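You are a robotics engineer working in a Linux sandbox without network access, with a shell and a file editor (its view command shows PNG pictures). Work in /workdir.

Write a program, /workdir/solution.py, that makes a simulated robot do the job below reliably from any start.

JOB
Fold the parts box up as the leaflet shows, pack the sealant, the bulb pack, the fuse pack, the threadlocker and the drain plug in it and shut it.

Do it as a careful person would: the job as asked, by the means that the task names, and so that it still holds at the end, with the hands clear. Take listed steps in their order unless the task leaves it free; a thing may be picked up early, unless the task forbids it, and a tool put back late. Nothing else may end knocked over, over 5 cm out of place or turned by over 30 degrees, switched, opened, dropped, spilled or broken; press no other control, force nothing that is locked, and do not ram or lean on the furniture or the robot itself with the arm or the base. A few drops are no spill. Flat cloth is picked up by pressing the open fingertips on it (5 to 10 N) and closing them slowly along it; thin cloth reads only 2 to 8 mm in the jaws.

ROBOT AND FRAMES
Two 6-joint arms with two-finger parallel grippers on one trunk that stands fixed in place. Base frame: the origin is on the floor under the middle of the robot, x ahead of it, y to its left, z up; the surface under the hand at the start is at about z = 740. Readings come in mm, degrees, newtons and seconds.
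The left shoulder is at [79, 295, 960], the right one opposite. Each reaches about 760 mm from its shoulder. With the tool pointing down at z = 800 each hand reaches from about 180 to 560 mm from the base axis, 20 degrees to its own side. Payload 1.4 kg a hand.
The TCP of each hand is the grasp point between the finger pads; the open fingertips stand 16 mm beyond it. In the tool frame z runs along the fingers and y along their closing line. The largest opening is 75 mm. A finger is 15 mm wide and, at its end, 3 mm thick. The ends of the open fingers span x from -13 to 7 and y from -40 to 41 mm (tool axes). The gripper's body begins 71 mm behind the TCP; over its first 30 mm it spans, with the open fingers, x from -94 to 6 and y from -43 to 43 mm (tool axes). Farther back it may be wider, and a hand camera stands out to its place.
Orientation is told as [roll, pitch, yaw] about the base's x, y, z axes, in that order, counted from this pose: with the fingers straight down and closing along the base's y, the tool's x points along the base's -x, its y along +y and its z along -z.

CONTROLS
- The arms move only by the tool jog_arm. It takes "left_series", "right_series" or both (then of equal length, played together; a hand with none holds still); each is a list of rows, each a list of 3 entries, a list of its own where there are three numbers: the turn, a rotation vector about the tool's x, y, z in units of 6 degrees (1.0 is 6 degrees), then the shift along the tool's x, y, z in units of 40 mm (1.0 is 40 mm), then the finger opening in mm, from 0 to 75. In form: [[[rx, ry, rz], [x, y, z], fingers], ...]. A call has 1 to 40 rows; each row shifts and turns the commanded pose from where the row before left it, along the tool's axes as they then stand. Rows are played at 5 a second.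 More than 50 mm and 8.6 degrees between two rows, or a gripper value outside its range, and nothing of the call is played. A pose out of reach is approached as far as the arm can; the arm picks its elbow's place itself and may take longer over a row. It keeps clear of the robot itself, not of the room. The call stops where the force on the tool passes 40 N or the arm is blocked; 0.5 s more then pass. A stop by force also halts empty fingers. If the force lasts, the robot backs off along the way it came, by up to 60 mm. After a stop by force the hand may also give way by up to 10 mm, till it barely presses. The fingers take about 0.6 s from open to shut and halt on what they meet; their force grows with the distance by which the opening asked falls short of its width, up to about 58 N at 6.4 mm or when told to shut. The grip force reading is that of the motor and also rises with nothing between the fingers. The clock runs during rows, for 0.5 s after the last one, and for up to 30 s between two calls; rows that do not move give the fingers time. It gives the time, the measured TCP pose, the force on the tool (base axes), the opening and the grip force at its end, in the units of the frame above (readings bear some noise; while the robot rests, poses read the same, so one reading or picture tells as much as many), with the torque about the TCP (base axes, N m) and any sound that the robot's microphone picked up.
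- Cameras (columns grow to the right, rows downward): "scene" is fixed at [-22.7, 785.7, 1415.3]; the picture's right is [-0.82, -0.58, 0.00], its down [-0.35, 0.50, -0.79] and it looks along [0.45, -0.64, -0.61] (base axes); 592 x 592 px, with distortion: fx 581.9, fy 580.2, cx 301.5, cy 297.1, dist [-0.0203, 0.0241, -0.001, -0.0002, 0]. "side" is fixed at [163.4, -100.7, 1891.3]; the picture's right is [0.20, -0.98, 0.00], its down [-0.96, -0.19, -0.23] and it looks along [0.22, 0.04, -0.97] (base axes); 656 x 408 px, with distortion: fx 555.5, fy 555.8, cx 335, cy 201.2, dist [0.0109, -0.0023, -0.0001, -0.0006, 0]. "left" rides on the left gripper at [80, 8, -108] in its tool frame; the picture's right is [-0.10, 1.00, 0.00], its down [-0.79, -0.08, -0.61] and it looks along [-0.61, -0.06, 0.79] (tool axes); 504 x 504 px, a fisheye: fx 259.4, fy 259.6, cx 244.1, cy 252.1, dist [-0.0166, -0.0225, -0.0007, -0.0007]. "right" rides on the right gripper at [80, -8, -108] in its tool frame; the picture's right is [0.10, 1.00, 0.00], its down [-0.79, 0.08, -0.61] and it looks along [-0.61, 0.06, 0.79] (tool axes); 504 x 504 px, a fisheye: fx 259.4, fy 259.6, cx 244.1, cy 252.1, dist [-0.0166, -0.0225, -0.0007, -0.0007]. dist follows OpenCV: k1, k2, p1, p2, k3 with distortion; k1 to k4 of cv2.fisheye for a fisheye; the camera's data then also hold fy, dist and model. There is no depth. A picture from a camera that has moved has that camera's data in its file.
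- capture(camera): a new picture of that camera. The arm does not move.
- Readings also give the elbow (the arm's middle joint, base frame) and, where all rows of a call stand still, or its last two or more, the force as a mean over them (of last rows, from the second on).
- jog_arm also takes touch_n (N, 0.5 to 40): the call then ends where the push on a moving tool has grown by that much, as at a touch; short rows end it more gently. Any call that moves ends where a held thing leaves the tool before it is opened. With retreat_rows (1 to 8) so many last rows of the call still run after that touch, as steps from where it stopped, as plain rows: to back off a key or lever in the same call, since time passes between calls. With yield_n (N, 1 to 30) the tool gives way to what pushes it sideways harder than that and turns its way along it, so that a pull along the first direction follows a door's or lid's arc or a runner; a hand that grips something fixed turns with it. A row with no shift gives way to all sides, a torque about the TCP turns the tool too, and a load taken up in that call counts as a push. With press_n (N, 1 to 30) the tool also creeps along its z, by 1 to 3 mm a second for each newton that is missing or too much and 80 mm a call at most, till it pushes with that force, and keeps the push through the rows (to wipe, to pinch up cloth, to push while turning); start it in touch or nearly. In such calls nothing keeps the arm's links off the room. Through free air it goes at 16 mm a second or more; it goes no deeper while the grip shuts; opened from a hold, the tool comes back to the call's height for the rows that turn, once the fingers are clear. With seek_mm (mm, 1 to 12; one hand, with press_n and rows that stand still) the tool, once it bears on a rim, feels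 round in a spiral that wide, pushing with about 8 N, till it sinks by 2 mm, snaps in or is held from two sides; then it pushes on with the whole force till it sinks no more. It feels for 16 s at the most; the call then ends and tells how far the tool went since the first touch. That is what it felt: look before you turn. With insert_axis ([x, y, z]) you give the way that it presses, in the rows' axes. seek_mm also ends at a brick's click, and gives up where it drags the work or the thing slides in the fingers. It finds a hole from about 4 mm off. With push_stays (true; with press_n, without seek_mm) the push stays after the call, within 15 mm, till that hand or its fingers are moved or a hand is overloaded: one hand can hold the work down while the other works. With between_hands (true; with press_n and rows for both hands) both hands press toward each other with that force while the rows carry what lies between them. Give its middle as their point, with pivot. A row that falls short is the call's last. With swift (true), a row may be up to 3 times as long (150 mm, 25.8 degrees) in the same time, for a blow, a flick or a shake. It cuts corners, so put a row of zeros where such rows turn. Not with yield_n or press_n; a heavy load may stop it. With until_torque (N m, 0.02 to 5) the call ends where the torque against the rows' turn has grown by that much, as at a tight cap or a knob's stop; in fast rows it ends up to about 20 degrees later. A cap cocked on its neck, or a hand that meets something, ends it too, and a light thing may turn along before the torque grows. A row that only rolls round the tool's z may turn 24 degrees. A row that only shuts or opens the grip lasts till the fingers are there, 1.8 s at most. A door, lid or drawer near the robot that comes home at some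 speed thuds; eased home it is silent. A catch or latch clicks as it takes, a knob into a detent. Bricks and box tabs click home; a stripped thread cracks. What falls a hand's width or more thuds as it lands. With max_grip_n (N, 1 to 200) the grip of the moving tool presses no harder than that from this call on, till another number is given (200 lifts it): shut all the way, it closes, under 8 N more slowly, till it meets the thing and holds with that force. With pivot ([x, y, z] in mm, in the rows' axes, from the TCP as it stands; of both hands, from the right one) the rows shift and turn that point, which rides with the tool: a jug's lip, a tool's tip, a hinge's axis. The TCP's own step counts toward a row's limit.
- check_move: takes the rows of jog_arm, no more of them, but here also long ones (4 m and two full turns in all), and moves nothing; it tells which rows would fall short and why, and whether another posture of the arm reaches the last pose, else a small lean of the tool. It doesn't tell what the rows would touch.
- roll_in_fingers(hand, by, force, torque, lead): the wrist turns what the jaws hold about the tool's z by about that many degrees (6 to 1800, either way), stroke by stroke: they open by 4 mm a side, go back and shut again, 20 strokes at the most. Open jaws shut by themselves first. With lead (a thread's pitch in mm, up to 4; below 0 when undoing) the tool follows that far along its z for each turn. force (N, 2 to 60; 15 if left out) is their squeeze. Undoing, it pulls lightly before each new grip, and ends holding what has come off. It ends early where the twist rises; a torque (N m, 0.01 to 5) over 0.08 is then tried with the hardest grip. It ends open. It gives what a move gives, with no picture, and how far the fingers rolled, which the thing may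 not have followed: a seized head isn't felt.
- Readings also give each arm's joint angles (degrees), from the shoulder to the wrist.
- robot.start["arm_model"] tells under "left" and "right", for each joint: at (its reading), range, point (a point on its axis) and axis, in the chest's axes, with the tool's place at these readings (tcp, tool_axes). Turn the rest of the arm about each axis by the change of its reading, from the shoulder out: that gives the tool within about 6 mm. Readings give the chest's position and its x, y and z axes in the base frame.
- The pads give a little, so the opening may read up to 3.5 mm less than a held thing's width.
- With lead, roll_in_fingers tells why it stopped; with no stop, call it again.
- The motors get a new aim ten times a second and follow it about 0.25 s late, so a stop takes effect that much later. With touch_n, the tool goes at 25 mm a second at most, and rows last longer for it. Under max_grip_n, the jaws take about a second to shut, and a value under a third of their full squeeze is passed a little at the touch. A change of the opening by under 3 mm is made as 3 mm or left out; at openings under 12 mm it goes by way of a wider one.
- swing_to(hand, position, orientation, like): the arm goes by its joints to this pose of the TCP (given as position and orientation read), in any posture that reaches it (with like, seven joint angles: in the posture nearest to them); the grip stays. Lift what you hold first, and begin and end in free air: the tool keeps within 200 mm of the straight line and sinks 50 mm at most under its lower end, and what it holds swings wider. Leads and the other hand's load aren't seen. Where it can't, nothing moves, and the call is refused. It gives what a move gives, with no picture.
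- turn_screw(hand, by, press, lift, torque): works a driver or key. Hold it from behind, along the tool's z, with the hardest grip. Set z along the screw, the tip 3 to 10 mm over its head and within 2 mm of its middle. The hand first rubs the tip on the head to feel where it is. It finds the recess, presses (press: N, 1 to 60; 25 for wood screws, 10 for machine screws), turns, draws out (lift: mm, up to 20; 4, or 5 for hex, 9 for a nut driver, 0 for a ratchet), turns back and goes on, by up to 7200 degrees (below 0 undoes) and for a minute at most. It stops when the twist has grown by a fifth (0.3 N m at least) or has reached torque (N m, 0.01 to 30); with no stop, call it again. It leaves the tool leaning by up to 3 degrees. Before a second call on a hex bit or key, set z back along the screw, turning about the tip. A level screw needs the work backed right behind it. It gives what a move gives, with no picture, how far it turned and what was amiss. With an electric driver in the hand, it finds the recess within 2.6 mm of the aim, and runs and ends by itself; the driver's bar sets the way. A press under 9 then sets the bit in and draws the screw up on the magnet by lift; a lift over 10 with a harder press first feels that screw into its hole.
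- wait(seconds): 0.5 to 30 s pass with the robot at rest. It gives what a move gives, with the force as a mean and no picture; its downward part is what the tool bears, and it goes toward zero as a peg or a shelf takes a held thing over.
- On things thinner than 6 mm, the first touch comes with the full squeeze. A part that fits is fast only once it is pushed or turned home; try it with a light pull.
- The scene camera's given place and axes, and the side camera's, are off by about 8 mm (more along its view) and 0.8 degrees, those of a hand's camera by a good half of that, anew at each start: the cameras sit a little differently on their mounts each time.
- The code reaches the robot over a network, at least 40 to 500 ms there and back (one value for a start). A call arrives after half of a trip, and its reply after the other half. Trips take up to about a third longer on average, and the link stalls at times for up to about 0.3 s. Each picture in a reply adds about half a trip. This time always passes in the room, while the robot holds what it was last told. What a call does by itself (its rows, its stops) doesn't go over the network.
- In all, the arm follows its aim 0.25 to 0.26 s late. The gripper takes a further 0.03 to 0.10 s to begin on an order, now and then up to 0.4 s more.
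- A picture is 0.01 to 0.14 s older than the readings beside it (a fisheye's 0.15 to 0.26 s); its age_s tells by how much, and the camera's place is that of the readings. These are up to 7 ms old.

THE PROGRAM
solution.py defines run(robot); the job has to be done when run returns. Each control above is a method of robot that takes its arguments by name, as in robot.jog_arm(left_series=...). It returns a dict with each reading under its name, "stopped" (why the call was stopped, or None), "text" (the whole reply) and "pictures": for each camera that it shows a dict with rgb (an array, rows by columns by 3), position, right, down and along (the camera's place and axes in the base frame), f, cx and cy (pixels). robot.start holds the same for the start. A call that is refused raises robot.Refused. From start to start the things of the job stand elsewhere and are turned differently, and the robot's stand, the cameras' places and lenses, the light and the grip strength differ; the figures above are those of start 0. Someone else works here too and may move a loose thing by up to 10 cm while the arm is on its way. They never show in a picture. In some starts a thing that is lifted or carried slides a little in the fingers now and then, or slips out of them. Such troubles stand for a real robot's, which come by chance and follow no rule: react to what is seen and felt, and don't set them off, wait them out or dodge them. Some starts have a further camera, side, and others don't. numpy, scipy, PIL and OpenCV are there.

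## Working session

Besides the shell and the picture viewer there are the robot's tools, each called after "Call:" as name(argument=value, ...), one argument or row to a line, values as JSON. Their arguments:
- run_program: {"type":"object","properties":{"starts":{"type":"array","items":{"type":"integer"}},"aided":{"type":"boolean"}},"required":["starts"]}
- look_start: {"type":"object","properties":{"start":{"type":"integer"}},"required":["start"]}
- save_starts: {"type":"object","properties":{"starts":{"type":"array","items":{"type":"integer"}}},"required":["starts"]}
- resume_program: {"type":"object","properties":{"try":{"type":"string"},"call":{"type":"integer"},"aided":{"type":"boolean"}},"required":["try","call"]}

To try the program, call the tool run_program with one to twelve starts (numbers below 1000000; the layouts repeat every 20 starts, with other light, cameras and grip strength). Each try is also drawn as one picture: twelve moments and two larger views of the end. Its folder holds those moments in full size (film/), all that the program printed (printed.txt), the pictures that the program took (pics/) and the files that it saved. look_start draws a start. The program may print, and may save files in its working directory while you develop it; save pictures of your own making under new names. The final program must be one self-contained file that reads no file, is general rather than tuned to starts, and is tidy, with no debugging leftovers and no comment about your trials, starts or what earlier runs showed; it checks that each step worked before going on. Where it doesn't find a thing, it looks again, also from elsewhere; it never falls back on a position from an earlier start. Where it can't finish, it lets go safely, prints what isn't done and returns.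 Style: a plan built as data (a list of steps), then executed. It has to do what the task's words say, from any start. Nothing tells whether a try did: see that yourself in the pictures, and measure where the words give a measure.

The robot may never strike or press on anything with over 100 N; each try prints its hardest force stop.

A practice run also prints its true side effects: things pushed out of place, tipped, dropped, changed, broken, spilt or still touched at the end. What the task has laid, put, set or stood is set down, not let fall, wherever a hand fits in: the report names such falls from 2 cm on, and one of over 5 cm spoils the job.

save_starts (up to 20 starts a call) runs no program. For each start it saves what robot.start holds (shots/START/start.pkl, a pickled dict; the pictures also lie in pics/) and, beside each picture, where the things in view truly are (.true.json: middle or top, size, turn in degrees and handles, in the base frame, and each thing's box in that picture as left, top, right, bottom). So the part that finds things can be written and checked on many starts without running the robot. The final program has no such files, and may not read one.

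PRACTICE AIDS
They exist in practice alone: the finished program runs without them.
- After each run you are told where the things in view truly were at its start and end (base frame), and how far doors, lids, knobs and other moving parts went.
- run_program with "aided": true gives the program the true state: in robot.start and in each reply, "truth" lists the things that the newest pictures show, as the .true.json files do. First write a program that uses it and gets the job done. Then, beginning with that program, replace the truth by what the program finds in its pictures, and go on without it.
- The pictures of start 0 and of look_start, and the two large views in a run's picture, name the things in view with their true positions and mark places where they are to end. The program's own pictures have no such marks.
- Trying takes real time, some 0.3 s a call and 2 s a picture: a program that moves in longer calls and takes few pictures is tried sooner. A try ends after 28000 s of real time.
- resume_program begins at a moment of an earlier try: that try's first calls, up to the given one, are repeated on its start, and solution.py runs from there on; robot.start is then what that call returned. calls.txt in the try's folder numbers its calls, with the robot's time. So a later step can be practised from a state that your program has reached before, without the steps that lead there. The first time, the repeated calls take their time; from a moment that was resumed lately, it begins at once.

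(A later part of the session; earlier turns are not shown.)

Call:
run_program(
  starts=[97,89,98,81,83,94,80,96,92,85],
  aided=true,
)

```text
start 97: the program ran to its end; ended at 1589 s after 637 calls; force stops 0; side effects: none; picture: runs/105_start97/film.png
truly, at the start (base frame, mm): parts box middle [295.0, -48.0, 741.0], turned -8.0 degrees; sealant middle [353.0, -336.0, 751.0], turned -135.0 degrees; parts box inside top [296.0, -46.0, 743.0], turned -8.0 degrees; bulb pack middle [533.0, -303.0, 751.0], turned -48.0 degrees; fuse pack middle [357.0, -486.0, 749.0], turned 144.0 degrees; threadlocker middle [535.0, 301.0, 750.0], turned -25.0 degrees; drain plug middle [369.0, 314.0, 751.0], turned 178.0 degrees; parts box back wall middle [311.0, 59.0, 741.0], turned to -0.0 degrees (shut 90.0, open 0.0); parts box inner wall middle [271.0, -214.0, 741.0], turned to -0.0 degrees (shut 90.0, open 0.0); parts box wall top middle [275.0, -185.0, 741.0], turned to -0.0 degrees (shut 90.0, open 0.0); parts box left back ear middle [184.0, 77.0, 741.0], turned to 0.0 degrees (shut 90.0, open 0.0); parts box front wall middle [280.0, -155.0, 741.0], turned to -0.0 degrees (shut 90.0, open 0.0); parts box left side middle [168.0, -29.0, 741.0], turned to 0.0 degrees (shut 90.0, open 0.0); parts box right front ear middle [406.0, -173.0, 741.0], turned to -0.0 degrees (shut 90.0, open 0.0); parts box lid middle [326.0, 161.0, 741.0], turned to 0.0 degrees (shut 90.0, open 0.0); parts box left lid wing middle [210.0, 181.0, 741.0], turned to 0.0 degrees (shut 90.0, open 0.0)
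truly, at the end (base frame, mm): parts box middle [361.0, -38.0, 741.0], turned 0.0 degrees; sealant middle [350.0, 18.0, 754.0], turned 179.0 degrees; parts box inside top [361.0, -36.0, 743.0], turned 0.0 degrees; bulb pack middle [365.0, -57.0, 754.0], turned 89.0 degrees; fuse pack middle [313.0, -56.0, 752.0], turned 180.0 degrees; threadlocker middle [416.0, -51.0, 753.0], turned -91.0 degrees; parts box wall top middle [361.0, -116.0, 795.0], turned to 87.3 degrees (shut 90.0, open 0.0); parts box front wall middle [361.0, -119.0, 768.0], turned to 89.5 degrees (shut 90.0, open 0.0); parts box left front ear middle [289.0, -116.0, 768.0], turned to 89.6 degrees (shut 90.0, open 0.0); parts box inner wall middle [361.0, -112.0, 769.0], turned to 91.9 degrees (shut 90.0, open 0.0); parts box lid flap middle [361.0, -108.0, 772.0], turned to 87.4 degrees (shut 90.0, open 0.0); parts box right front ear middle [433.0, -116.0, 768.0], turned to 89.6 degrees (shut 90.0, open 0.0); parts box back wall middle [362.0, 45.0, 768.0], turned to 87.6 degrees (shut 90.0, open 0.0); parts box lid middle [361.0, -30.0, 795.0], turned to 92.3 degrees (shut 90.0, open 0.0); parts box left back ear middle [290.0, 41.0, 768.0], turned to 89.5 degrees (shut 90.0, open 0.0); parts box left lid wing middle [267.0, -33.0, 774.0], turned to 96.8 degrees (shut 90.0, open 0.0)
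truly, parts that move: parts box back wall turns from 90 (shut) to 0 (open) degrees: -0 at the start, -1 to 87.6 on the way, 87.6 at the end; parts box inner wall turns from 90 (shut) to 0 (open) degrees: -0 at the start, -0 to 110.9 on the way, 91.9 at the end; parts box wall top turns from 90 (shut) to 0 (open) degrees: -0 at the start, -0 to 98.4 on the way, 87.3 at the end; parts box left back ear turns from 90 (shut) to 0 (open) degrees: 0 at the start, -71.9 to 155.4 on the way, 89.5 at the end; parts box front wall turns from 90 (shut) to 0 (open) degrees: -0 at the start, -0.7 to 90.5 on the way, 89.5 at the end; parts box left side turns from 90 (shut) to 0 (open) degrees: 0 at the start, 0 to 158.9 on the way, 90.4 at the end; parts box right front ear turns from 90 (shut) to 0 (open) degrees: -0 at the start, -70.2 to 151.9 on the way, 89.6 at the end; parts box lid turns from 90 (shut) to 0 (open) degrees: 0 at the start, -1.3 to 92.3 on the way, 92.3 at the end
fails [] left [] t 1588

start 89: the program ran to its end; ended at 1325 s after 615 calls; force stops 0; side effects: none; picture: runs/105_start89/film.png
truly, at the start (base frame, mm): parts box middle [296.0, -104.0, 741.0], turned -15.0 degrees; sealant middle [316.0, -409.0, 751.0], turned 34.0 degrees; parts box inside top [296.0, -102.0, 743.0], turned -15.0 degrees; bulb pack middle [434.0, -324.0, 751.0], turned -21.0 degrees; fuse pack middle [449.0, -467.0, 749.0], turned 113.0 degrees; threadlocker middle [215.0, 317.0, 750.0], turned 70.0 degrees; drain plug middle [528.0, 417.0, 751.0], turned 157.0 degrees; parts box front wall middle [269.0, -209.0, 741.0], turned to -0.0 degrees (shut 90.0, open 0.0); parts box back wall middle [323.0, 1.0, 741.0], turned to -0.0 degrees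 (shut 90.0, open 0.0); parts box right front ear middle [393.0, -240.0, 741.0], turned to -0.0 degrees (shut 90.0, open 0.0); parts box wall top middle [261.0, -237.0, 741.0], turned to -0.0 degrees (shut 90.0, open 0.0); parts box left back ear middle [199.0, 33.0, 741.0], turned to 0.0 degrees (shut 90.0, open 0.0); parts box lid middle [349.0, 101.0, 741.0], turned to 0.0 degrees (shut 90.0, open 0.0); parts box left lid wing middle [236.0, 134.0, 741.0], turned to 0.0 degrees (shut 90.0, open 0.0); parts box inner wall middle [254.0, -266.0, 741.0], turned to -0.0 degrees (shut 90.0, open 0.0); parts box right side middle [420.0, -136.0, 741.0], turned to 0.0 degrees (shut 90.0, open 0.0)
truly, at the end (base frame, mm): parts box middle [376.0, -37.0, 741.0], turned 0.0 degrees; sealant middle [364.0, 18.0, 754.0], turned 0.0 degrees; bulb pack middle [380.0, -56.0, 754.0], turned 90.0 degrees; fuse pack middle [328.0, -56.0, 752.0], turned -179.0 degrees; drain plug middle [328.0, -20.0, 754.0], turned 37.0 degrees; parts box wall top middle [376.0, -116.0, 795.0], turned to 87.8 degrees (shut 90.0, open 0.0); parts box front wall middle [376.0, -119.0, 768.0], turned to 89.5 degrees (shut 90.0, open 0.0); parts box inner wall middle [376.0, -112.0, 769.0], turned to 92.3 degrees (shut 90.0, open 0.0); parts box lid flap middle [376.0, -108.0, 773.0], turned to 86.6 degrees (shut 90.0, open 0.0); parts box right front ear middle [448.0, -115.0, 768.0], turned to 89.6 degrees (shut 90.0, open 0.0); parts box back wall middle [376.0, 46.0, 768.0], turned to 87.6 degrees (shut 90.0, open 0.0); parts box left back ear middle [303.0, 41.0, 768.0], turned to 89.5 degrees (shut 90.0, open 0.0); parts box lid middle [376.0, -30.0, 795.0], turned to 92.2 degrees (shut 90.0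, open 0.0); parts box left lid wing middle [280.0, -33.0, 774.0], turned to 94.7 degrees (shut 90.0, open 0.0); parts box left side middle [274.0, -37.0, 768.0], turned to 90.0 degrees (shut 90.0, open 0.0); parts box right lid wing middle [470.0, -33.0, 774.0], turned to 96.7 degrees (shut 90.0, open 0.0)
truly, parts that move: parts box front wall turns from 90 (shut) to 0 (open) degrees: -0 at the start, -0.1 to 90.5 on the way, 89.5 at the end; parts box back wall turns from 90 (shut) to 0 (open) degrees: -0 at the start, -1.5 to 87.6 on the way, 87.6 at the end; parts box right front ear turns from 90 (shut) to 0 (open) degrees: -0 at the start, -71 to 151.1 on the way, 89.6 at the end; parts box wall top turns from 90 (shut) to 0 (open) degrees: -0 at the start, -0.3 to 98.1 on the way, 87.8 at the end; parts box left back ear turns from 90 (shut) to 0 (open) degrees: 0 at the start, -73.7 to 155.4 on the way, 89.5 at the end; parts box lid turns from 90 (shut) to 0 (open) degrees: 0 at the start, -1.3 to 92.2 on the way, 92.2 at the end; parts box left lid wing turns from 90 (shut) to 0 (open) degrees: 0 at the start, 0 to 172 on the way, 94.7 at the end; parts box inner wall turns from 90 (shut) to 0 (open) degrees: -0 at the start, -0 to 112.8 on the way, 92.3 at the end
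fails [3, 4] left [] t 1325

start 98: the program ran to its end; ended at 1398 s after 614 calls; force stops 0; side effects: none; picture: runs/105_start98/film.png
truly, at the start (base frame, mm): parts box middle [433.0, 39.0, 741.0], turned -176.0 degrees; sealant middle [579.0, -342.0, 751.0], turned 100.0 degrees; parts box inside top [433.0, 37.0, 743.0], turned -176.0 degrees; bulb pack middle [504.0, -471.0, 751.0], turned 134.0 degrees; fuse pack middle [667.0, -386.0, 749.0], turned 82.0 degrees; threadlocker middle [654.0, 346.0, 750.0], turned -84.0 degrees; drain plug middle [594.0, 447.0, 751.0], turned -119.0 degrees; parts box inner wall middle [422.0, 206.0, 741.0], turned to -0.0 degrees (shut 90.0, open 0.0); parts box lid flap middle [452.0, -271.0, 741.0], turned to 0.0 degrees (shut 90.0, open 0.0); parts box wall top middle [424.0, 176.0, 741.0], turned to -0.0 degrees (shut 90.0, open 0.0); parts box right front ear middle [298.0, 138.0, 741.0], turned to -0.0 degrees (shut 90.0, open 0.0); parts box right lid wing middle [329.0, -183.0, 741.0], turned to 0.0 degrees (shut 90.0, open 0.0); parts box front wall middle [426.0, 147.0, 741.0], turned to -0.0 degrees (shut 90.0, open 0.0); parts box lid middle [446.0, -172.0, 741.0], turned to 0.0 degrees (shut 90.0, open 0.0)
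truly, at the end (base frame, mm): parts box middle [382.0, 31.0, 741.0], turned -179.0 degrees; sealant middle [374.0, -21.0, 754.0], turned 2.0 degrees; parts box inside top [382.0, 30.0, 743.0], turned -179.0 degrees; bulb pack middle [386.0, 55.0, 754.0], turned -88.0 degrees; fuse pack middle [336.0, 53.0, 752.0], turned -178.0 degrees; threadlocker middle [434.0, 41.0, 753.0], turned 91.0 degrees; drain plug middle [337.0, 7.0, 754.0], turned 123.0 degrees; parts box wall top middle [380.0, 110.0, 795.0], turned to 88.4 degrees (shut 90.0, open 0.0); parts box front wall middle [380.0, 113.0, 768.0], turned to 89.5 degrees (shut 90.0, open 0.0); parts box right front ear middle [308.0, 108.0, 768.0], turned to 89.6 degrees (shut 90.0, open 0.0); parts box inner wall middle [380.0, 106.0, 769.0], turned to 90.8 degrees (shut 90.0, open 0.0); parts box lid flap middle [380.0, 102.0, 772.0], turned to 87.4 degrees (shut 90.0, open 0.0); parts box left front ear middle [452.0, 111.0, 768.0], turned to 89.6 degrees (shut 90.0, open 0.0); parts box right back ear middle [312.0, -49.0, 768.0], turned to 89.5 degrees (shut 90.0, open 0.0); parts box back wall middle [384.0, -51.0, 768.0], turned to 87.6 degrees (shut 90.0, open 0.0); parts box lid middle [382.0, 24.0, 795.0], turned to 92.3 degrees (shut 90.0, open 0.0)
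truly, parts that move: parts box inner wall turns from 90 (shut) to 0 (open) degrees: -0 at the start, -0 to 110.2 on the way, 90.8 at the end; parts box lid flap turns from 90 (shut) to 0 (open) degrees: 0 at the start, -5.9 to 112.2 on the way, 87.4 at the end; parts box wall top turns from 90 (shut) to 0 (open) degrees: -0 at the start, -0 to 98.1 on the way, 88.4 at the end; parts box right front ear turns from 90 (shut) to 0 (open) degrees: -0 at the start, -68.3 to 151.6 on the way, 89.6 at the end; parts box right lid wing turns from 90 (shut) to 0 (open) degrees: 0 at the start, 0 to 172 on the way, 95.1 at the end; parts box front wall turns from 90 (shut) to 0 (open) degrees: -0 at the start, -0.7 to 90.5 on the way, 89.5 at the end; parts box lid turns from 90 (shut) to 0 (open) degrees: 0 at the start, -1.1 to 92.3 on the way, 92.3 at the end; parts box right back ear turns from 90 (shut) to 0 (open) degrees: 0 at the start, -72.8 to 156 on the way, 89.5 at the end
fails [9] left [] t 1398

start 81: the program ran to its end; ended at 1216 s after 600 calls; force stops 0; side effects: none; picture: runs/105_start81/film.png
truly, at the start (base frame, mm): parts box middle [320.0, -111.0, 741.0], turned 9.0 degrees; sealant middle [536.0, -402.0, 751.0], turned 80.0 degrees; parts box inside top [320.0, -110.0, 743.0], turned 9.0 degrees; bulb pack middle [217.0, -377.0, 751.0], turned 62.0 degrees; fuse pack middle [498.0, -258.0, 749.0], turned -137.0 degrees; threadlocker middle [394.0, 454.0, 750.0], turned 131.0 degrees; drain plug middle [405.0, 257.0, 751.0], turned -119.0 degrees; parts box inner wall middle [347.0, -277.0, 741.0], turned to -0.0 degrees (shut 90.0, open 0.0); parts box lid flap middle [270.0, 194.0, 741.0], turned to 0.0 degrees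 (shut 90.0, open 0.0); parts box wall top middle [342.0, -248.0, 741.0], turned to -0.0 degrees (shut 90.0, open 0.0); parts box left front ear middle [211.0, -238.0, 741.0], turned to -0.0 degrees (shut 90.0, open 0.0); parts box front wall middle [337.0, -218.0, 741.0], turned to -0.0 degrees (shut 90.0, open 0.0); parts box right lid wing middle [401.0, 119.0, 741.0], turned to 0.0 degrees (shut 90.0, open 0.0); parts box lid middle [286.0, 97.0, 741.0], turned to 0.0 degrees (shut 90.0, open 0.0)
truly, at the end (base frame, mm): parts box middle [378.0, -32.0, 741.0], turned -1.0 degrees; sealant middle [365.0, 23.0, 754.0], turned -1.0 degrees; parts box inside top [378.0, -30.0, 743.0], turned -1.0 degrees; bulb pack middle [381.0, -55.0, 754.0], turned 89.0 degrees; fuse pack middle [327.0, -51.0, 752.0], turned 179.0 degrees; threadlocker middle [431.0, -45.0, 753.0], turned -92.0 degrees; drain plug middle [332.0, -13.0, 754.0], turned 179.0 degrees; parts box wall top middle [376.0, -110.0, 795.0], turned to 88.8 degrees (shut 90.0, open 0.0); parts box front wall middle [376.0, -114.0, 768.0], turned to 89.5 degrees (shut 90.0, open 0.0); parts box left front ear middle [304.0, -109.0, 768.0], turned to 89.6 degrees (shut 90.0, open 0.0); parts box inner wall middle [376.0, -107.0, 769.0], turned to 90.5 degrees (shut 90.0, open 0.0); parts box lid flap middle [376.0, -102.0, 772.0], turned to 87.4 degrees (shut 90.0, open 0.0); parts box right front ear middle [448.0, -112.0, 768.0], turned to 89.6 degrees (shut 90.0, open 0.0); parts box left back ear middle [307.0, 48.0, 768.0], turned to 89.5 degrees (shut 90.0, open 0.0); parts box back wall middle [379.0, 51.0, 768.0], turned to 87.6 degrees (shut 90.0, open 0.0); parts box lid middle [378.0, -25.0,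 794.0], turned to 92.3 degrees (shut 90.0, open 0.0)
truly, parts that move: parts box inner wall turns from 90 (shut) to 0 (open) degrees: -0 at the start, -0 to 104.5 on the way, 90.5 at the end; parts box lid flap turns from 90 (shut) to 0 (open) degrees: 0 at the start, -5.1 to 114.4 on the way, 87.4 at the end; parts box wall top turns from 90 (shut) to 0 (open) degrees: -0 at the start, -0 to 98 on the way, 88.8 at the end; parts box left front ear turns from 90 (shut) to 0 (open) degrees: -0 at the start, -70.5 to 151 on the way, 89.6 at the end; parts box front wall turns from 90 (shut) to 0 (open) degrees: -0 at the start, -0.2 to 90.5 on the way, 89.5 at the end; parts box right lid wing turns from 90 (shut) to 0 (open) degrees: 0 at the start, 0 to 172 on the way, 97 at the end; parts box lid turns from 90 (shut) to 0 (open) degrees: 0 at the start, -1.5 to 92.3 on the way, 92.3 at the end; parts box left side turns from 90 (shut) to 0 (open) degrees: 0 at the start, 0 to 158.7 on the way, 90 at the end
fails [3] left [] t 1216

start 83: the program ran to its end; ended at 1296 s after 569 calls; force stops 1, the hardest at 40 N; side effects: none; picture: runs/105_start83/film.png
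truly, at the start (base frame, mm): parts box middle [343.0, -167.0, 741.0], turned 3.0 degrees; sealant middle [563.0, -510.0, 751.0], turned 130.0 degrees; parts box inside top [343.0, -165.0, 743.0], turned 3.0 degrees; bulb pack middle [400.0, -453.0, 751.0], turned -69.0 degrees; fuse pack middle [684.0, -387.0, 749.0], turned 164.0 degrees; threadlocker middle [479.0, 202.0, 750.0], turned 177.0 degrees; drain plug middle [560.0, 269.0, 751.0], turned 148.0 degrees; parts box lid flap middle [330.0, 143.0, 741.0], turned to 0.0 degrees (shut 90.0, open 0.0); parts box inner wall middle [350.0, -334.0, 741.0], turned to -0.0 degrees (shut 90.0, open 0.0); parts box wall top middle [349.0, -305.0, 741.0], turned to -0.0 degrees (shut 90.0, open 0.0); parts box left front ear middle [220.0, -280.0, 741.0], turned to -0.0 degrees (shut 90.0, open 0.0); parts box lid middle [334.0, 44.0, 741.0], turned to 0.0 degrees (shut 90.0, open 0.0); parts box front wall middle [348.0, -275.0, 741.0], turned to -0.0 degrees (shut 90.0, open 0.0); parts box left lid wing middle [216.0, 42.0, 741.0], turned to 0.0 degrees (shut 90.0, open 0.0); parts box right lid wing middle [451.0, 53.0, 741.0], turned to 0.0 degrees (shut 90.0, open 0.0)
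truly, at the end (base frame, mm): parts box middle [376.0, -45.0, 741.0], turned -3.0 degrees; sealant middle [363.0, 11.0, 754.0], turned 178.0 degrees; parts box inside top [376.0, -43.0, 743.0], turned -3.0 degrees; bulb pack middle [380.0, -66.0, 754.0], turned 87.0 degrees; fuse pack middle [327.0, -61.0, 752.0], turned 177.0 degrees; threadlocker middle [431.0, -26.0, 753.0], turned 87.0 degrees; drain plug middle [331.0, -26.0, 754.0], turned -3.0 degrees; parts box wall top middle [373.0, -123.0, 795.0], turned to 88.9 degrees (shut 90.0, open 0.0); parts box front wall middle [373.0, -127.0, 768.0], turned to 89.5 degrees (shut 90.0, open 0.0); parts box left front ear middle [301.0, -120.0, 768.0], turned to 89.6 degrees (shut 90.0, open 0.0); parts box inner wall middle [373.0, -120.0, 769.0], turned to 90.3 degrees (shut 90.0, open 0.0); parts box lid flap middle [373.0, -115.0, 772.0], turned to 87.3 degrees (shut 90.0, open 0.0); parts box right front ear middle [444.0, -126.0, 768.0], turned to 89.6 degrees (shut 90.0, open 0.0); parts box lid middle [377.0, -38.0, 794.0], turned to 92.4 degrees (shut 90.0, open 0.0); parts box left back ear middle [308.0, 37.0, 768.0], turned to 89.5 degrees (shut 90.0, open 0.0); parts box left lid wing middle [281.0, -37.0, 774.0], turned to 95.6 degrees (shut 90.0, open 0.0)
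truly, parts that move: parts box lid flap turns from 90 (shut) to 0 (open) degrees: 0 at the start, -5.4 to 112.5 on the way, 87.3 at the end; parts box inner wall turns from 90 (shut) to 0 (open) degrees: -0 at the start, -0 to 107.3 on the way, 90.3 at the end; parts box wall top turns from 90 (shut) to 0 (open) degrees: -0 at the start, -0.3 to 97.8 on the way, 88.9 at the end; parts box left front ear turns from 90 (shut) to 0 (open) degrees: -0 at the start, -69.8 to 151.2 on the way, 89.6 at the end; parts box lid turns from 90 (shut) to 0 (open) degrees: 0 at the start, -1.2 to 92.4 on the way, 92.4 at the end; parts box front wall turns from 90 (shut) to 0 (open) degrees: -0 at the start, -0.1 to 90.5 on the way, 89.5 at the end; parts box left lid wing turns from 90 (shut) to 0 (open) degrees: 0 at the start, 0 to 172 on the way, 95.6 at the end; parts box right lid wing turns from 90 (shut) to 0 (open) degrees: 0 at the start, 0 to 172 on the way, 97.6 at the end
fails [3] left [] t 1296

start 94: the program ran to its end; ended at 1245 s after 489 calls; force stops 0; side effects: none; picture: runs/105_start94/film.png
truly, at the start (base frame, mm): parts box middle [334.0, 32.0, 741.0], turned -17.0 degrees; sealant middle [492.0, -147.0, 751.0], turned -99.0 degrees; parts box inside top [334.0, 33.0, 743.0], turned -17.0 degrees; bulb pack middle [298.0, -254.0, 751.0], turned 112.0 degrees; fuse pack middle [416.0, -240.0, 749.0], turned 92.0 degrees; threadlocker middle [281.0, 497.0, 750.0], turned -114.0 degrees; drain plug middle [494.0, 399.0, 751.0], turned 122.0 degrees; parts box wall top middle [294.0, -101.0, 741.0], turned to -0.0 degrees (shut 90.0, open 0.0); parts box inner wall middle [286.0, -129.0, 741.0], turned to -0.0 degrees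 (shut 90.0, open 0.0); parts box front wall middle [303.0, -72.0, 741.0], turned to -0.0 degrees (shut 90.0, open 0.0); parts box right front ear middle [425.0, -108.0, 741.0], turned to -0.0 degrees (shut 90.0, open 0.0); parts box left back ear middle [242.0, 172.0, 741.0], turned to 0.0 degrees (shut 90.0, open 0.0); parts box back wall middle [365.0, 135.0, 741.0], turned to -0.0 degrees (shut 90.0, open 0.0); parts box left front ear middle [180.0, -34.0, 741.0], turned to -0.0 degrees (shut 90.0, open 0.0); parts box left lid wing middle [283.0, 271.0, 741.0], turned to 0.0 degrees (shut 90.0, open 0.0); parts box left side middle [211.0, 69.0, 741.0], turned to 0.0 degrees (shut 90.0, open 0.0)
truly, at the end (base frame, mm): parts box middle [334.0, 32.0, 741.0], turned -17.0 degrees; sealant middle [492.0, -147.0, 751.0], turned -99.0 degrees; parts box inside top [334.0, 33.0, 743.0], turned -17.0 degrees; bulb pack middle [298.0, -254.0, 751.0], turned 112.0 degrees; fuse pack middle [416.0, -240.0, 749.0], turned 92.0 degrees; threadlocker middle [281.0, 497.0, 750.0], turned -114.0 degrees; drain plug middle [494.0, 399.0, 751.0], turned 122.0 degrees; parts box left lid wing middle [283.0, 271.0, 741.0], turned to 0.0 degrees (shut 90.0, open 0.0); parts box lid flap middle [423.0, 328.0, 741.0], turned to 0.0 degrees (shut 90.0, open 0.0); parts box lid middle [395.0, 234.0, 741.0], turned to 0.0 degrees (shut 90.0, open 0.0); parts box left back ear middle [242.0, 172.0, 741.0], turned to 0.0 degrees (shut 90.0, open 0.0); parts box back wall middle [365.0, 135.0, 741.0], turned to -0.0 degrees (shut 90.0, open 0.0); parts box inner wall middle [286.0, -129.0, 741.0], turned to -0.0 degrees (shut 90.0, open 0.0); parts box right lid wing middle [508.0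, 203.0, 741.0], turned to 0.0 degrees (shut 90.0, open 0.0); parts box wall top middle [294.0, -101.0, 741.0], turned to -0.0 degrees (shut 90.0, open 0.0); parts box right front ear middle [425.0, -108.0, 741.0], turned to -0.0 degrees (shut 90.0, open 0.0)
truly, parts that move: parts box wall top turns from 90 (shut) to 0 (open) degrees: -0 at the start, -0 to -0 on the way, -0 at the end; parts box inner wall turns from 90 (shut) to 0 (open) degrees: -0 at the start, -0 to -0 on the way, -0 at the end; parts box front wall turns from 90 (shut) to 0 (open) degrees: -0 at the start, -0 to -0 on the way, -0 at the end; parts box right front ear turns from 90 (shut) to 0 (open) degrees: -0 at the start, -0 to -0 on the way, -0 at the end; parts box left back ear turns from 90 (shut) to 0 (open) degrees: 0 at the start, 0 to 0 on the way, 0 at the end; parts box back wall turns from 90 (shut) to 0 (open) degrees: -0 at the start, -0 to -0 on the way, -0 at the end; parts box left front ear turns from 90 (shut) to 0 (open) degrees: -0 at the start, -0 to -0 on the way, -0 at the end; parts box left lid wing turns from 90 (shut) to 0 (open) degrees: 0 at the start, 0 to 0 on the way, 0 at the end
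fails [0, 0, 0, 0, 0, 0, 0] left look round t 1245

start 80: the program ran to its end; ended at 1423 s after 654 calls; force stops 0; side effects: none; picture: runs/105_start80/film.png
truly, at the start (base frame, mm): parts box middle [379.0, 64.0, 741.0], turned 3.0 degrees; sealant middle [486.0, -310.0, 751.0], turned 105.0 degrees; parts box inside top [379.0, 66.0, 743.0], turned 3.0 degrees; bulb pack middle [421.0, -202.0, 751.0], turned 12.0 degrees; fuse pack middle [570.0, -216.0, 749.0], turned -45.0 degrees; threadlocker middle [594.0, 478.0, 750.0], turned -70.0 degrees; drain plug middle [497.0, 384.0, 751.0], turned 11.0 degrees; parts box back wall middle [373.0, 172.0, 741.0], turned to -0.0 degrees (shut 90.0, open 0.0); parts box wall top middle [387.0, -74.0, 741.0], turned to -0.0 degrees (shut 90.0, open 0.0); parts box inner wall middle [388.0, -103.0, 741.0], turned to -0.0 degrees (shut 90.0, open 0.0); parts box left front ear middle [257.0, -50.0, 741.0], turned to -0.0 degrees (shut 90.0, open 0.0); parts box front wall middle [385.0, -44.0, 741.0], turned to -0.0 degrees (shut 90.0, open 0.0); parts box lid middle [367.0, 275.0, 741.0], turned to 0.0 degrees (shut 90.0, open 0.0); parts box right back ear middle [501.0, 179.0, 741.0], turned to 0.0 degrees (shut 90.0, open 0.0); parts box right lid wing middle [484.0, 285.0, 741.0], turned to 0.0 degrees (shut 90.0, open 0.0); parts box left back ear middle [245.0, 164.0, 741.0], turned to 0.0 degrees (shut 90.0, open 0.0)
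truly, at the end (base frame, mm): parts box middle [374.0, -34.0, 741.0], turned -2.0 degrees; sealant middle [363.0, 22.0, 754.0], turned 178.0 degrees; parts box inside top [374.0, -32.0, 743.0], turned -2.0 degrees; bulb pack middle [378.0, -54.0, 754.0], turned 87.0 degrees; fuse pack middle [323.0, -51.0, 752.0], turned -2.0 degrees; threadlocker middle [426.0, -48.0, 753.0], turned -91.0 degrees; drain plug middle [327.0, -13.0, 754.0], turned -80.0 degrees; parts box wall top middle [371.0, -112.0, 795.0], turned to 88.3 degrees (shut 90.0, open 0.0); parts box front wall middle [371.0, -115.0, 768.0], turned to 89.5 degrees (shut 90.0, open 0.0); parts box left front ear middle [299.0, -109.0, 768.0], turned to 89.6 degrees (shut 90.0, open 0.0); parts box inner wall middle [371.0, -108.0, 769.0], turned to 90.9 degrees (shut 90.0, open 0.0); parts box lid flap middle [371.0, -104.0, 773.0], turned to 87.4 degrees (shut 90.0, open 0.0); parts box right front ear middle [442.0, -115.0, 768.0], turned to 89.6 degrees (shut 90.0, open 0.0); parts box left back ear middle [305.0, 48.0, 768.0], turned to 89.5 degrees (shut 90.0, open 0.0); parts box back wall middle [377.0, 49.0, 768.0], turned to 87.6 degrees (shut 90.0, open 0.0); parts box lid middle [374.0, -26.0, 795.0], turned to 92.3 degrees (shut 90.0, open 0.0)
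truly, parts that move: parts box back wall turns from 90 (shut) to 0 (open) degrees: -0 at the start, -1.1 to 87.6 on the way, 87.6 at the end; parts box wall top turns from 90 (shut) to 0 (open) degrees: -0 at the start, -0 to 98.1 on the way, 88.3 at the end; parts box inner wall turns from 90 (shut) to 0 (open) degrees: -0 at the start, -0 to 112 on the way, 90.9 at the end; parts box left front ear turns from 90 (shut) to 0 (open) degrees: -0 at the start, -68.8 to 151.3 on the way, 89.6 at the end; parts box front wall turns from 90 (shut) to 0 (open) degrees: -0 at the start, -0.2 to 90.5 on the way, 89.5 at the end; parts box lid turns from 90 (shut) to 0 (open) degrees: 0 at the start, -1.1 to 92.3 on the way, 92.3 at the end; parts box right back ear turns from 90 (shut) to 0 (open) degrees: 0 at the start, -73.7 to 155.1 on the way, 88.8 at the end; parts box right lid wing turns from 90 (shut) to 0 (open) degrees: 0 at the start, 0 to 172 on the way, 97 at the end
fails [9, 25] left [] t 1422

start 96: the program ran to its end; ended at 814 s after 327 calls; force stops 0; side effects: none; picture: runs/105_start96/film.png
truly, at the start (base frame, mm): parts box middle [384.0, 9.0, 741.0], turned -9.0 degrees; sealant middle [285.0, -258.0, 751.0], turned 161.0 degrees; parts box inside top [384.0, 11.0, 743.0], turned -9.0 degrees; bulb pack middle [405.0, -269.0, 751.0], turned -140.0 degrees; fuse pack middle [425.0, -374.0, 749.0], turned -123.0 degrees; threadlocker middle [415.0, 492.0, 750.0], turned 54.0 degrees; drain plug middle [496.0, 460.0, 751.0], turned 87.0 degrees; parts box left lid wing middle [302.0, 240.0, 741.0], turned to 0.0 degrees (shut 90.0, open 0.0); parts box lid middle [418.0, 218.0, 741.0], turned to 0.0 degrees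 (shut 90.0, open 0.0); parts box left back ear middle [275.0, 136.0, 741.0], turned to 0.0 degrees (shut 90.0, open 0.0); parts box back wall middle [401.0, 116.0, 741.0], turned to -0.0 degrees (shut 90.0, open 0.0); parts box wall top middle [362.0, -127.0, 741.0], turned to -0.0 degrees (shut 90.0, open 0.0); parts box front wall middle [367.0, -98.0, 741.0], turned to -0.0 degrees (shut 90.0, open 0.0); parts box inner wall middle [357.0, -156.0, 741.0], turned to -0.0 degrees (shut 90.0, open 0.0); parts box left front ear middle [241.0, -77.0, 741.0], turned to -0.0 degrees (shut 90.0, open 0.0); parts box lid flap middle [433.0, 315.0, 741.0], turned to 0.0 degrees (shut 90.0, open 0.0)
truly, at the end (base frame, mm): parts box middle [377.0, -41.0, 742.0], turned 0.0 degrees; sealant middle [308.0, -461.0, 751.0], turned -180.0 degrees; parts box inside top [377.0, -39.0, 743.0], turned 0.0 degrees; bulb pack middle [337.0, -386.0, 751.0], turned -180.0 degrees; fuse pack middle [427.0, -386.0, 749.0], turned -179.0 degrees; threadlocker middle [415.0, 492.0, 750.0], turned 54.0 degrees; drain plug middle [496.0, 460.0, 751.0], turned 87.0 degrees; parts box lid flap middle [377.0, 268.0, 748.0], turned to 17.6 degrees (shut 90.0, open 0.0); parts box inner wall middle [378.0, -207.0, 750.0], turned to 18.7 degrees (shut 90.0, open 0.0); parts box wall top middle [378.0, -179.0, 742.0], turned to 0.4 degrees (shut 90.0, open 0.0); parts box left lid wing middle [261.0, 173.0, 747.0], turned to 16.0 degrees (shut 90.0, open 0.0); parts box lid middle [377.0, 170.0, 741.0], turned to -0.0 degrees (shut 90.0, open 0.0); parts box front wall middle [377.0, -149.0, 742.0], turned to 0.0 degrees (shut 90.0, open 0.0); parts box left front ear middle [250.0, -149.0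, 747.0], turned to 0.0 degrees (shut 90.0, open 0.0); parts box right lid wing middle [494.0, 174.0, 747.0], turned to 15.0 degrees (shut 90.0, open 0.0); parts box right front ear middle [495.0, -142.0, 769.0], turned to -39.7 degrees (shut 90.0, open 0.0)
truly, parts that move: parts box left lid wing turns from 90 (shut) to 0 (open) degrees: 0 at the start, 0 to 42.4 on the way, 16 at the end; parts box lid turns from 90 (shut) to 0 (open) degrees: 0 at the start, 0 to 0.1 on the way, -0 at the end; parts box left back ear turns from 90 (shut) to 0 (open) degrees: 0 at the start, 0 to 0 on the way, 0 at the end; parts box back wall turns from 90 (shut) to 0 (open) degrees: -0 at the start, -0.1 to -0 on the way, 0 at the end; parts box wall top turns from 90 (shut) to 0 (open) degrees: -0 at the start, -0 to 8.7 on the way, 0.4 at the end; parts box front wall turns from 90 (shut) to 0 (open) degrees: -0 at the start, -0.2 to 0.1 on the way, 0 at the end; parts box inner wall turns from 90 (shut) to 0 (open) degrees: -0 at the start, -0 to 47.1 on the way, 18.7 at the end; parts box left front ear turns from 90 (shut) to 0 (open) degrees: -0 at the start, -0 to -0 on the way, 0 at the end
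fails [3, 9, 9, 9, 9, 9, 9, 9] left fold up the near side t 814

start 92: the program ran to its end; ended at 1419 s after 667 calls; force stops 0; side effects: none; picture: runs/105_start92/film.png
truly, at the start (base frame, mm): parts box middle [288.0, -94.0, 741.0], turned -5.0 degrees; sealant middle [474.0, -387.0, 751.0], turned -168.0 degrees; parts box inside top [288.0, -92.0, 743.0], turned -5.0 degrees; bulb pack middle [358.0, -357.0, 751.0], turned -22.0 degrees; fuse pack middle [344.0, -517.0, 749.0], turned -180.0 degrees; threadlocker middle [337.0, 346.0, 750.0], turned 19.0 degrees; drain plug middle [467.0, 276.0, 751.0], turned -38.0 degrees; parts box inner wall middle [274.0, -261.0, 741.0], turned to -0.0 degrees (shut 90.0, open 0.0); parts box wall top middle [276.0, -232.0, 741.0], turned to -0.0 degrees (shut 90.0, open 0.0); parts box front wall middle [279.0, -202.0, 741.0], turned to -0.0 degrees (shut 90.0, open 0.0); parts box right front ear middle [406.0, -212.0, 741.0], turned to -0.0 degrees (shut 90.0, open 0.0); parts box lid flap middle [314.0, 215.0, 741.0], turned to 0.0 degrees (shut 90.0, open 0.0); parts box left front ear middle [151.0, -190.0, 741.0], turned to -0.0 degrees (shut 90.0, open 0.0); parts box right side middle [415.0, -105.0, 741.0], turned to 0.0 degrees (shut 90.0, open 0.0); parts box left side middle [160.0, -83.0, 741.0], turned to 0.0 degrees (shut 90.0, open 0.0); parts box back wall middle [297.0, 14.0, 741.0], turned to -0.0 degrees (shut 90.0, open 0.0)
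truly, at the end (base frame, mm): parts box middle [368.0, -38.0, 741.0], turned -1.0 degrees; parts box inside top [368.0, -36.0, 743.0], turned -1.0 degrees; bulb pack middle [371.0, -58.0, 754.0], turned 89.0 degrees; fuse pack middle [319.0, -55.0, 752.0], turned 179.0 degrees; threadlocker middle [422.0, -53.0, 753.0], turned -91.0 degrees; drain plug middle [322.0, -21.0, 754.0], turned -31.0 degrees; parts box wall top middle [366.0, -116.0, 795.0], turned to 86.3 degrees (shut 90.0, open 0.0); parts box front wall middle [366.0, -119.0, 768.0], turned to 89.5 degrees (shut 90.0, open 0.0); parts box left front ear middle [294.0, -114.0, 768.0], turned to 89.6 degrees (shut 90.0, open 0.0); parts box inner wall middle [366.0, -112.0, 769.0], turned to 92.9 degrees (shut 90.0, open 0.0); parts box lid flap middle [366.0, -108.0, 773.0], turned to 87.6 degrees (shut 90.0, open 0.0); parts box right front ear middle [438.0, -117.0, 768.0], turned to 89.6 degrees (shut 90.0, open 0.0); parts box back wall middle [369.0, 45.0, 768.0], turned to 87.6 degrees (shut 90.0, open 0.0); parts box lid middle [368.0, -30.0, 795.0], turned to 92.1 degrees (shut 90.0, open 0.0); parts box left back ear middle [297.0, 42.0, 768.0], turned to 89.5 degrees (shut 90.0, open 0.0); parts box left lid wing middle [272.0, -32.0, 775.0], turned to 94.9 degrees (shut 90.0, open 0.0)
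truly, parts that move: parts box inner wall turns from 90 (shut) to 0 (open) degrees: -0 at the start, -0 to 111.5 on the way, 92.9 at the end; parts box wall top turns from 90 (shut) to 0 (open) degrees: -0 at the start, -0 to 98.3 on the way, 86.3 at the end; parts box front wall turns from 90 (shut) to 0 (open) degrees: -0 at the start, -0.2 to 90.5 on the way, 89.5 at the end; parts box right front ear turns from 90 (shut) to 0 (open) degrees: -0 at the start, -68.5 to 152 on the way, 89.6 at the end; parts box lid flap turns from 90 (shut) to 0 (open) degrees: 0 at the start, -4.9 to 118.3 on the way, 87.6 at the end; parts box left front ear turns from 90 (shut) to 0 (open) degrees: -0 at the start, -70 to 150.8 on the way, 89.6 at the end; parts box right side turns from 90 (shut) to 0 (open) degrees: 0 at the start, 0 to 158.8 on the way, 90.8 at the end; parts box left side turns from 90 (shut) to 0 (open) degrees: 0 at the start, 0 to 158.6 on the way, 90.1 at the end
fails [4, 26, 26] left [] t 1419

start 85: the program ran to its end; ended at 1377 s after 630 calls; force stops 0; side effects: none; picture: runs/105_start85/film.png
truly, at the start (base frame, mm): parts box middle [446.0, 86.0, 741.0], turned 23.0 degrees; sealant middle [748.0, -242.0, 751.0], turned -82.0 degrees; parts box inside top [445.0, 87.0, 743.0], turned 23.0 degrees; bulb pack middle [456.0, -261.0, 751.0], turned -22.0 degrees; fuse pack middle [652.0, -153.0, 749.0], turned -112.0 degrees; threadlocker middle [724.0, 477.0, 750.0], turned 104.0 degrees; drain plug middle [538.0, 408.0, 751.0], turned -82.0 degrees; parts box back wall middle [403.0, 186.0, 741.0], turned to -0.0 degrees (shut 90.0, open 0.0); parts box left back ear middle [286.0, 135.0, 741.0], turned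 to 0.0 degrees (shut 90.0, open 0.0); parts box lid middle [363.0, 280.0, 741.0], turned to 0.0 degrees (shut 90.0, open 0.0); parts box left lid wing middle [254.0, 237.0, 741.0], turned to 0.0 degrees (shut 90.0, open 0.0); parts box left side middle [328.0, 36.0, 741.0], turned to 0.0 degrees (shut 90.0, open 0.0); parts box right back ear middle [521.0, 235.0, 741.0], turned to 0.0 degrees (shut 90.0, open 0.0); parts box right lid wing middle [470.0, 329.0, 741.0], turned to 0.0 degrees (shut 90.0, open 0.0); parts box lid flap middle [324.0, 371.0, 741.0], turned to 0.0 degrees (shut 90.0, open 0.0); parts box right side middle [564.0, 136.0, 741.0], turned to 0.0 degrees (shut 90.0, open 0.0)
truly, at the end (base frame, mm): parts box middle [377.0, -27.0, 741.0], turned -2.0 degrees; sealant middle [365.0, 28.0, 754.0], turned 0.0 degrees; parts box inside top [378.0, -26.0, 743.0], turned -2.0 degrees; bulb pack middle [381.0, -46.0, 754.0], turned 88.0 degrees; fuse pack middle [328.0, -47.0, 752.0], turned 179.0 degrees; threadlocker middle [433.0, -11.0, 753.0], turned 88.0 degrees; drain plug middle [334.0, -11.0, 754.0], turned 133.0 degrees; parts box wall top middle [375.0, -106.0, 794.0], turned to 92.1 degrees (shut 90.0, open 0.0); parts box front wall middle [375.0, -109.0, 768.0], turned to 89.5 degrees (shut 90.0, open 0.0); parts box left front ear middle [303.0, -103.0, 768.0], turned to 89.6 degrees (shut 90.0, open 0.0); parts box inner wall middle [375.0, -102.0, 768.0], turned to 87.1 degrees (shut 90.0, open 0.0); parts box lid flap middle [375.0, -98.0, 772.0], turned to 87.3 degrees (shut 90.0, open 0.0); parts box right front ear middle [447.0, -108.0, 768.0], turned to 89.6 degrees (shut 90.0, open 0.0); parts box left back ear middle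 [308.0, 54.0, 768.0], turned to 89.5 degrees (shut 90.0, open 0.0); parts box back wall middle [380.0, 55.0, 768.0], turned to 87.6 degrees (shut 90.0, open 0.0); parts box lid middle [378.0, -20.0, 794.0], turned to 92.4 degrees (shut 90.0, open 0.0)
truly, parts that move: parts box back wall turns from 90 (shut) to 0 (open) degrees: -0 at the start, -1.4 to 87.6 on the way, 87.6 at the end; parts box left back ear turns from 90 (shut) to 0 (open) degrees: 0 at the start, -73.1 to 155.3 on the way, 89.5 at the end; parts box lid turns from 90 (shut) to 0 (open) degrees: 0 at the start, -1 to 92.4 on the way, 92.4 at the end; parts box left lid wing turns from 90 (shut) to 0 (open) degrees: 0 at the start, 0 to 172 on the way, 95.1 at the end; parts box left side turns from 90 (shut) to 0 (open) degrees: 0 at the start, 0 to 159.2 on the way, 90 at the end; parts box right back ear turns from 90 (shut) to 0 (open) degrees: 0 at the start, -72.6 to 154.6 on the way, 88.4 at the end; parts box right lid wing turns from 90 (shut) to 0 (open) degrees: 0 at the start, 0 to 172 on the way, 97.3 at the end; parts box lid flap turns from 90 (shut) to 0 (open) degrees: 0 at the start, -4.5 to 119.8 on the way, 87.3 at the end
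fails [8] left [] t 1376
```

```bash
cd /workdir/dev; cut -c1-200 ../runs/105_start94/notes.txt | head -30; echo; sed -n '/^\[8\]/,$p' ../runs/105_start96/notes.txt | cut -c1-220 | head -30; grep stand ../runs/105_start96/notes.txt
```

```text
[0] @0 t0 look round
  #48 seal 0.60 at [492, -146] e[0, 0] 0
  #48 bulb 0.10 MISSED [298, -254, 751]
  #69 bulb 0.12 MISSED [298, -254, 751]
  ! While trying to look round: the bulb pack is not to be seen.
  FAILED
[0] @71 t189 look round [334, 32] -17
  #117 seal 0.63 at [492, -146] e[0, 1] 0
  #117 bulb 0.10 MISSED [298, -254, 751]
  #138 bulb 0.10 MISSED [298, -254, 751]
  ! While trying to look round: the bulb pack is not to be seen.
  FAILED
[0] @140 t364 look round [334, 32] -17
  #186 seal 0.63 at [492, -147] e[0, 0] 0
  #186 bulb 0.11 MISSED [298, -254, 751]
  #207 bulb 0.10 MISSED [298, -254, 751]
  ! While trying to look round: the bulb pack is not to be seen.
  FAILED
[0] @209 t538 look round [334, 32] -17
  #255 seal 0.62 at [493, -146] e[1, 0] 0
  #255 bulb 0.11 MISSED [298, -254, 751]
  #276 bulb 0.10 MISSED [298, -254, 751]
  ! While trying to look round: the bulb pack is not to be seen.
  FAILED
[0] @278 t713 look round [334, 32] -17
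  #324 seal 0.61 at [492, -146] e[0, 1] 0
  #324 bulb 0.10 MISSED [298, -254, 751]
  #345 bulb 0.11 MISSED [298, -254, 751]
  ! While trying to look round: the bulb pack is not to be seen.
  FAILED

[8] @186 t433 lift the near side [371, -41] -1
  #195 ok 132/0.98 e [-3, -1] NS14(11)~3
  #197 ok 214/0.99 NS15(11)~4
[9] @197 t458 fold up the near side [378, -40] -1
  #200 ok 104/0.96 e [0, -4]
     scores [53, 55]
  #217 ok 127/0.97 NS14(12) NFE0(0) NBE0(0)
     scores [79, 79]
  #219 ok 215/0.98 NS16(12)~4 NFE0 NBE0(0)
  FAILED
[9] @219 t514 fold up the near side [377, -39] 0
     scores [54, 55]
  #235 ok 127/0.97 NS14(12) NFE0(0) NBE0(0)
     scores [79, 79]
  #237 ok 214/0.97 NS15(12)~4 NFE0 NBE0(0)
  FAILED
[9] @237 t562 fold up the near side [377, -39] 0
     scores [54, 55]
  #252 ok 129/0.97 NS14(12) NFE0(0) NBE0(0)
     scores [78, 78]
  #254 NO 200/0.94 NS33(12)~7 NFE9~15 NBE-10(0)~4
     scores [79, 77]
  #256 NO 186/0.95 NS27(12)~7 NFE-3~10 NBE-7(0)~5
     scores [50, 49]
  #258 ok 121/0.95 NS28(12)~6 NFE-9~6 NBE-8(0)~5
  FAILED
[9] @258 t619 fold up the near side [378, -42] 0
     scores [54, 55]
  #271 ok 129/0.98 NS15(13) NFE0(0) NBE0(0)
     scores [79, 80]
  stand [600, 33] edge 192.0 station [371, -38] {'seal': [284, -258], 'bulb': [404, -270], 'fuse': [422, -376], 'thre': [405, 478], 'drai': [498, 461]}
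```

```bash
cd /workdir/dev; for s in 97 89 98 81 83 80 92 85; do echo "== $s"; grep -B1 -A1 '^  !\|STOP' ../runs/105_start$s/notes.txt | grep -v '^--' | cut -c1-190; sed -n '/^\[18\]/,/^\[19\]/p;/^\[27\]/,/^\[29\]/p' ../runs/105_start$s/notes.txt | grep BW | cut -c1-70 | tr '\n' ';'; echo; done
```

```text
== 97
[16] @318 t871 roll the inner wall in [367, -41] 0
   STOP 332 roll_front:1671 stopped in row 2 (right hand): the held thing left the tool; the commanded pose is now the measured one
     scores [89, 48]
  #375 ok 118/0.89 e [-3, 0] BW5 flap22(20);  #587 ok 117/0.90 BW11;  #593 ok 121/0.84 e [-1, 3] BW39;
== 89
  #356 ok 119/0.90 e [-6, 5] BW6 flap21(20);  #559 ok 125/0.91 BW12;  #565 ok 119/0.83 e [-2, 7] BW39;
== 98
[16] @283 t739 roll the inner wall in [378, 38] -1
   STOP 296 roll_front:1671 stopped in row 2 (left hand): the held thing left the tool; the commanded pose is now the measured one
   STOP 300 roll_front:1671 stopped in row 1 (left hand): the held thing left the tool; the commanded pose is now the measured one
   STOP 302 roll_front:1671 stopped in row 2 (left hand): the held thing left the tool; the commanded pose is now the measured one
   STOP 303 roll_front:1671 stopped in row 1 (left hand): the held thing left the tool; the commanded pose is now the measured one
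     scores [85, 46]
  #343 ok 98/0.80 e [-8, -8] BW6 flap25(18);  #555 ok 105/0.83 e [-4, -3] BW13;  #561 NO 67/0.59 e [-15, -4] BW39;  #563 ok 76/0.81 e [-1, -3] BW78;
== 81
[16] @312 t701 roll the inner wall in [377, -35] -1
   STOP 327 roll_front:1671 stopped in row 2 (right hand): the held thing left the tool; the commanded pose is now the measured one
   SOUND 335 click, click
  #368 ok 114/0.89 e [-5, 2] BW5 flap22(18);  #547 ok 119/0.90 BW12;  #553 ok 69/0.66 e [0, 4] BW39;
== 83
[3] @102 t253 lift the far side [370, -43] 0
   STOP 109 break_crease:1526 stopped in row 14 (right hand): the force on the tool passed its limit at 40 N (the readings are from after the stop); the commanded pose is now the m
  ! While trying to lift the far side: a move was cut short: stopped in row 14 (right hand): the force on the tool passed its limit at 40 N (the readings are from after the stop); the comman
  #116 ok 201/1.00 e [-1, 3] FS11(12)
  #329 ok 107/0.92 e [-3, 0] BW5 flap20(20);  #515 ok 119/0.87 BW11;  #521 ok 110/0.66 e [1, 4] BW38;
== 80
[16] @316 t756 roll the inner wall in [374, -36] 0
   STOP 330 roll_front:1671 stopped in row 2 (right hand): the held thing left the tool; the commanded pose is now the measured one
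   SOUND 339 click, click
  #493 thre 0.62 at [587, 499] e[-2, 6] 0
  ! While trying to pack the threadlocker: the left arm does not reach [584. 503. 801.].
  FAILED
  #371 ok 93/0.75 e [-7, 3] BW6 flap20(18);  #600 ok 76/0.67 e [-8, 7] BW13;  #606 ok 89/0.81 e [-4, 4] BW38;
== 92
  #538 drai 0.72 at [469, 415] e[-2, 3] 0
   STOP 545 pick_and_place:2013 stopped in row 4 (left hand): the held thing left the tool; the commanded pose is now the measured one
  ! While trying to pack the drain plug: a move was cut short: stopped in row 4 (left hand): the held thing left the tool; the commanded pose is now the measured one.
  FAILED
  #557 drai 0.71 at [468, 417] e[-2, 3] 0
   STOP 565 set_down:2026 stopped in row 5 (left hand): the held thing left the tool; the commanded pose is now the measured one
  ! While trying to pack the drain plug: a move was cut short: stopped in row 5 (left hand): the held thing left the tool; the commanded pose is now the measured one.
  FAILED
  #365 ok 102/0.84 e [-4, 2] BW6 flap19(18);  #613 ok 108/0.92 BW12;  #619 ok 74/0.77 e [-4, 4] BW39;
== 85
  #324 ok 120/0.89 e [-2, 2] BW5 flap19(19);  #578 ok 96/0.73 BW12;  #584 ok 110/0.83 e [2, 4] BW38;
```

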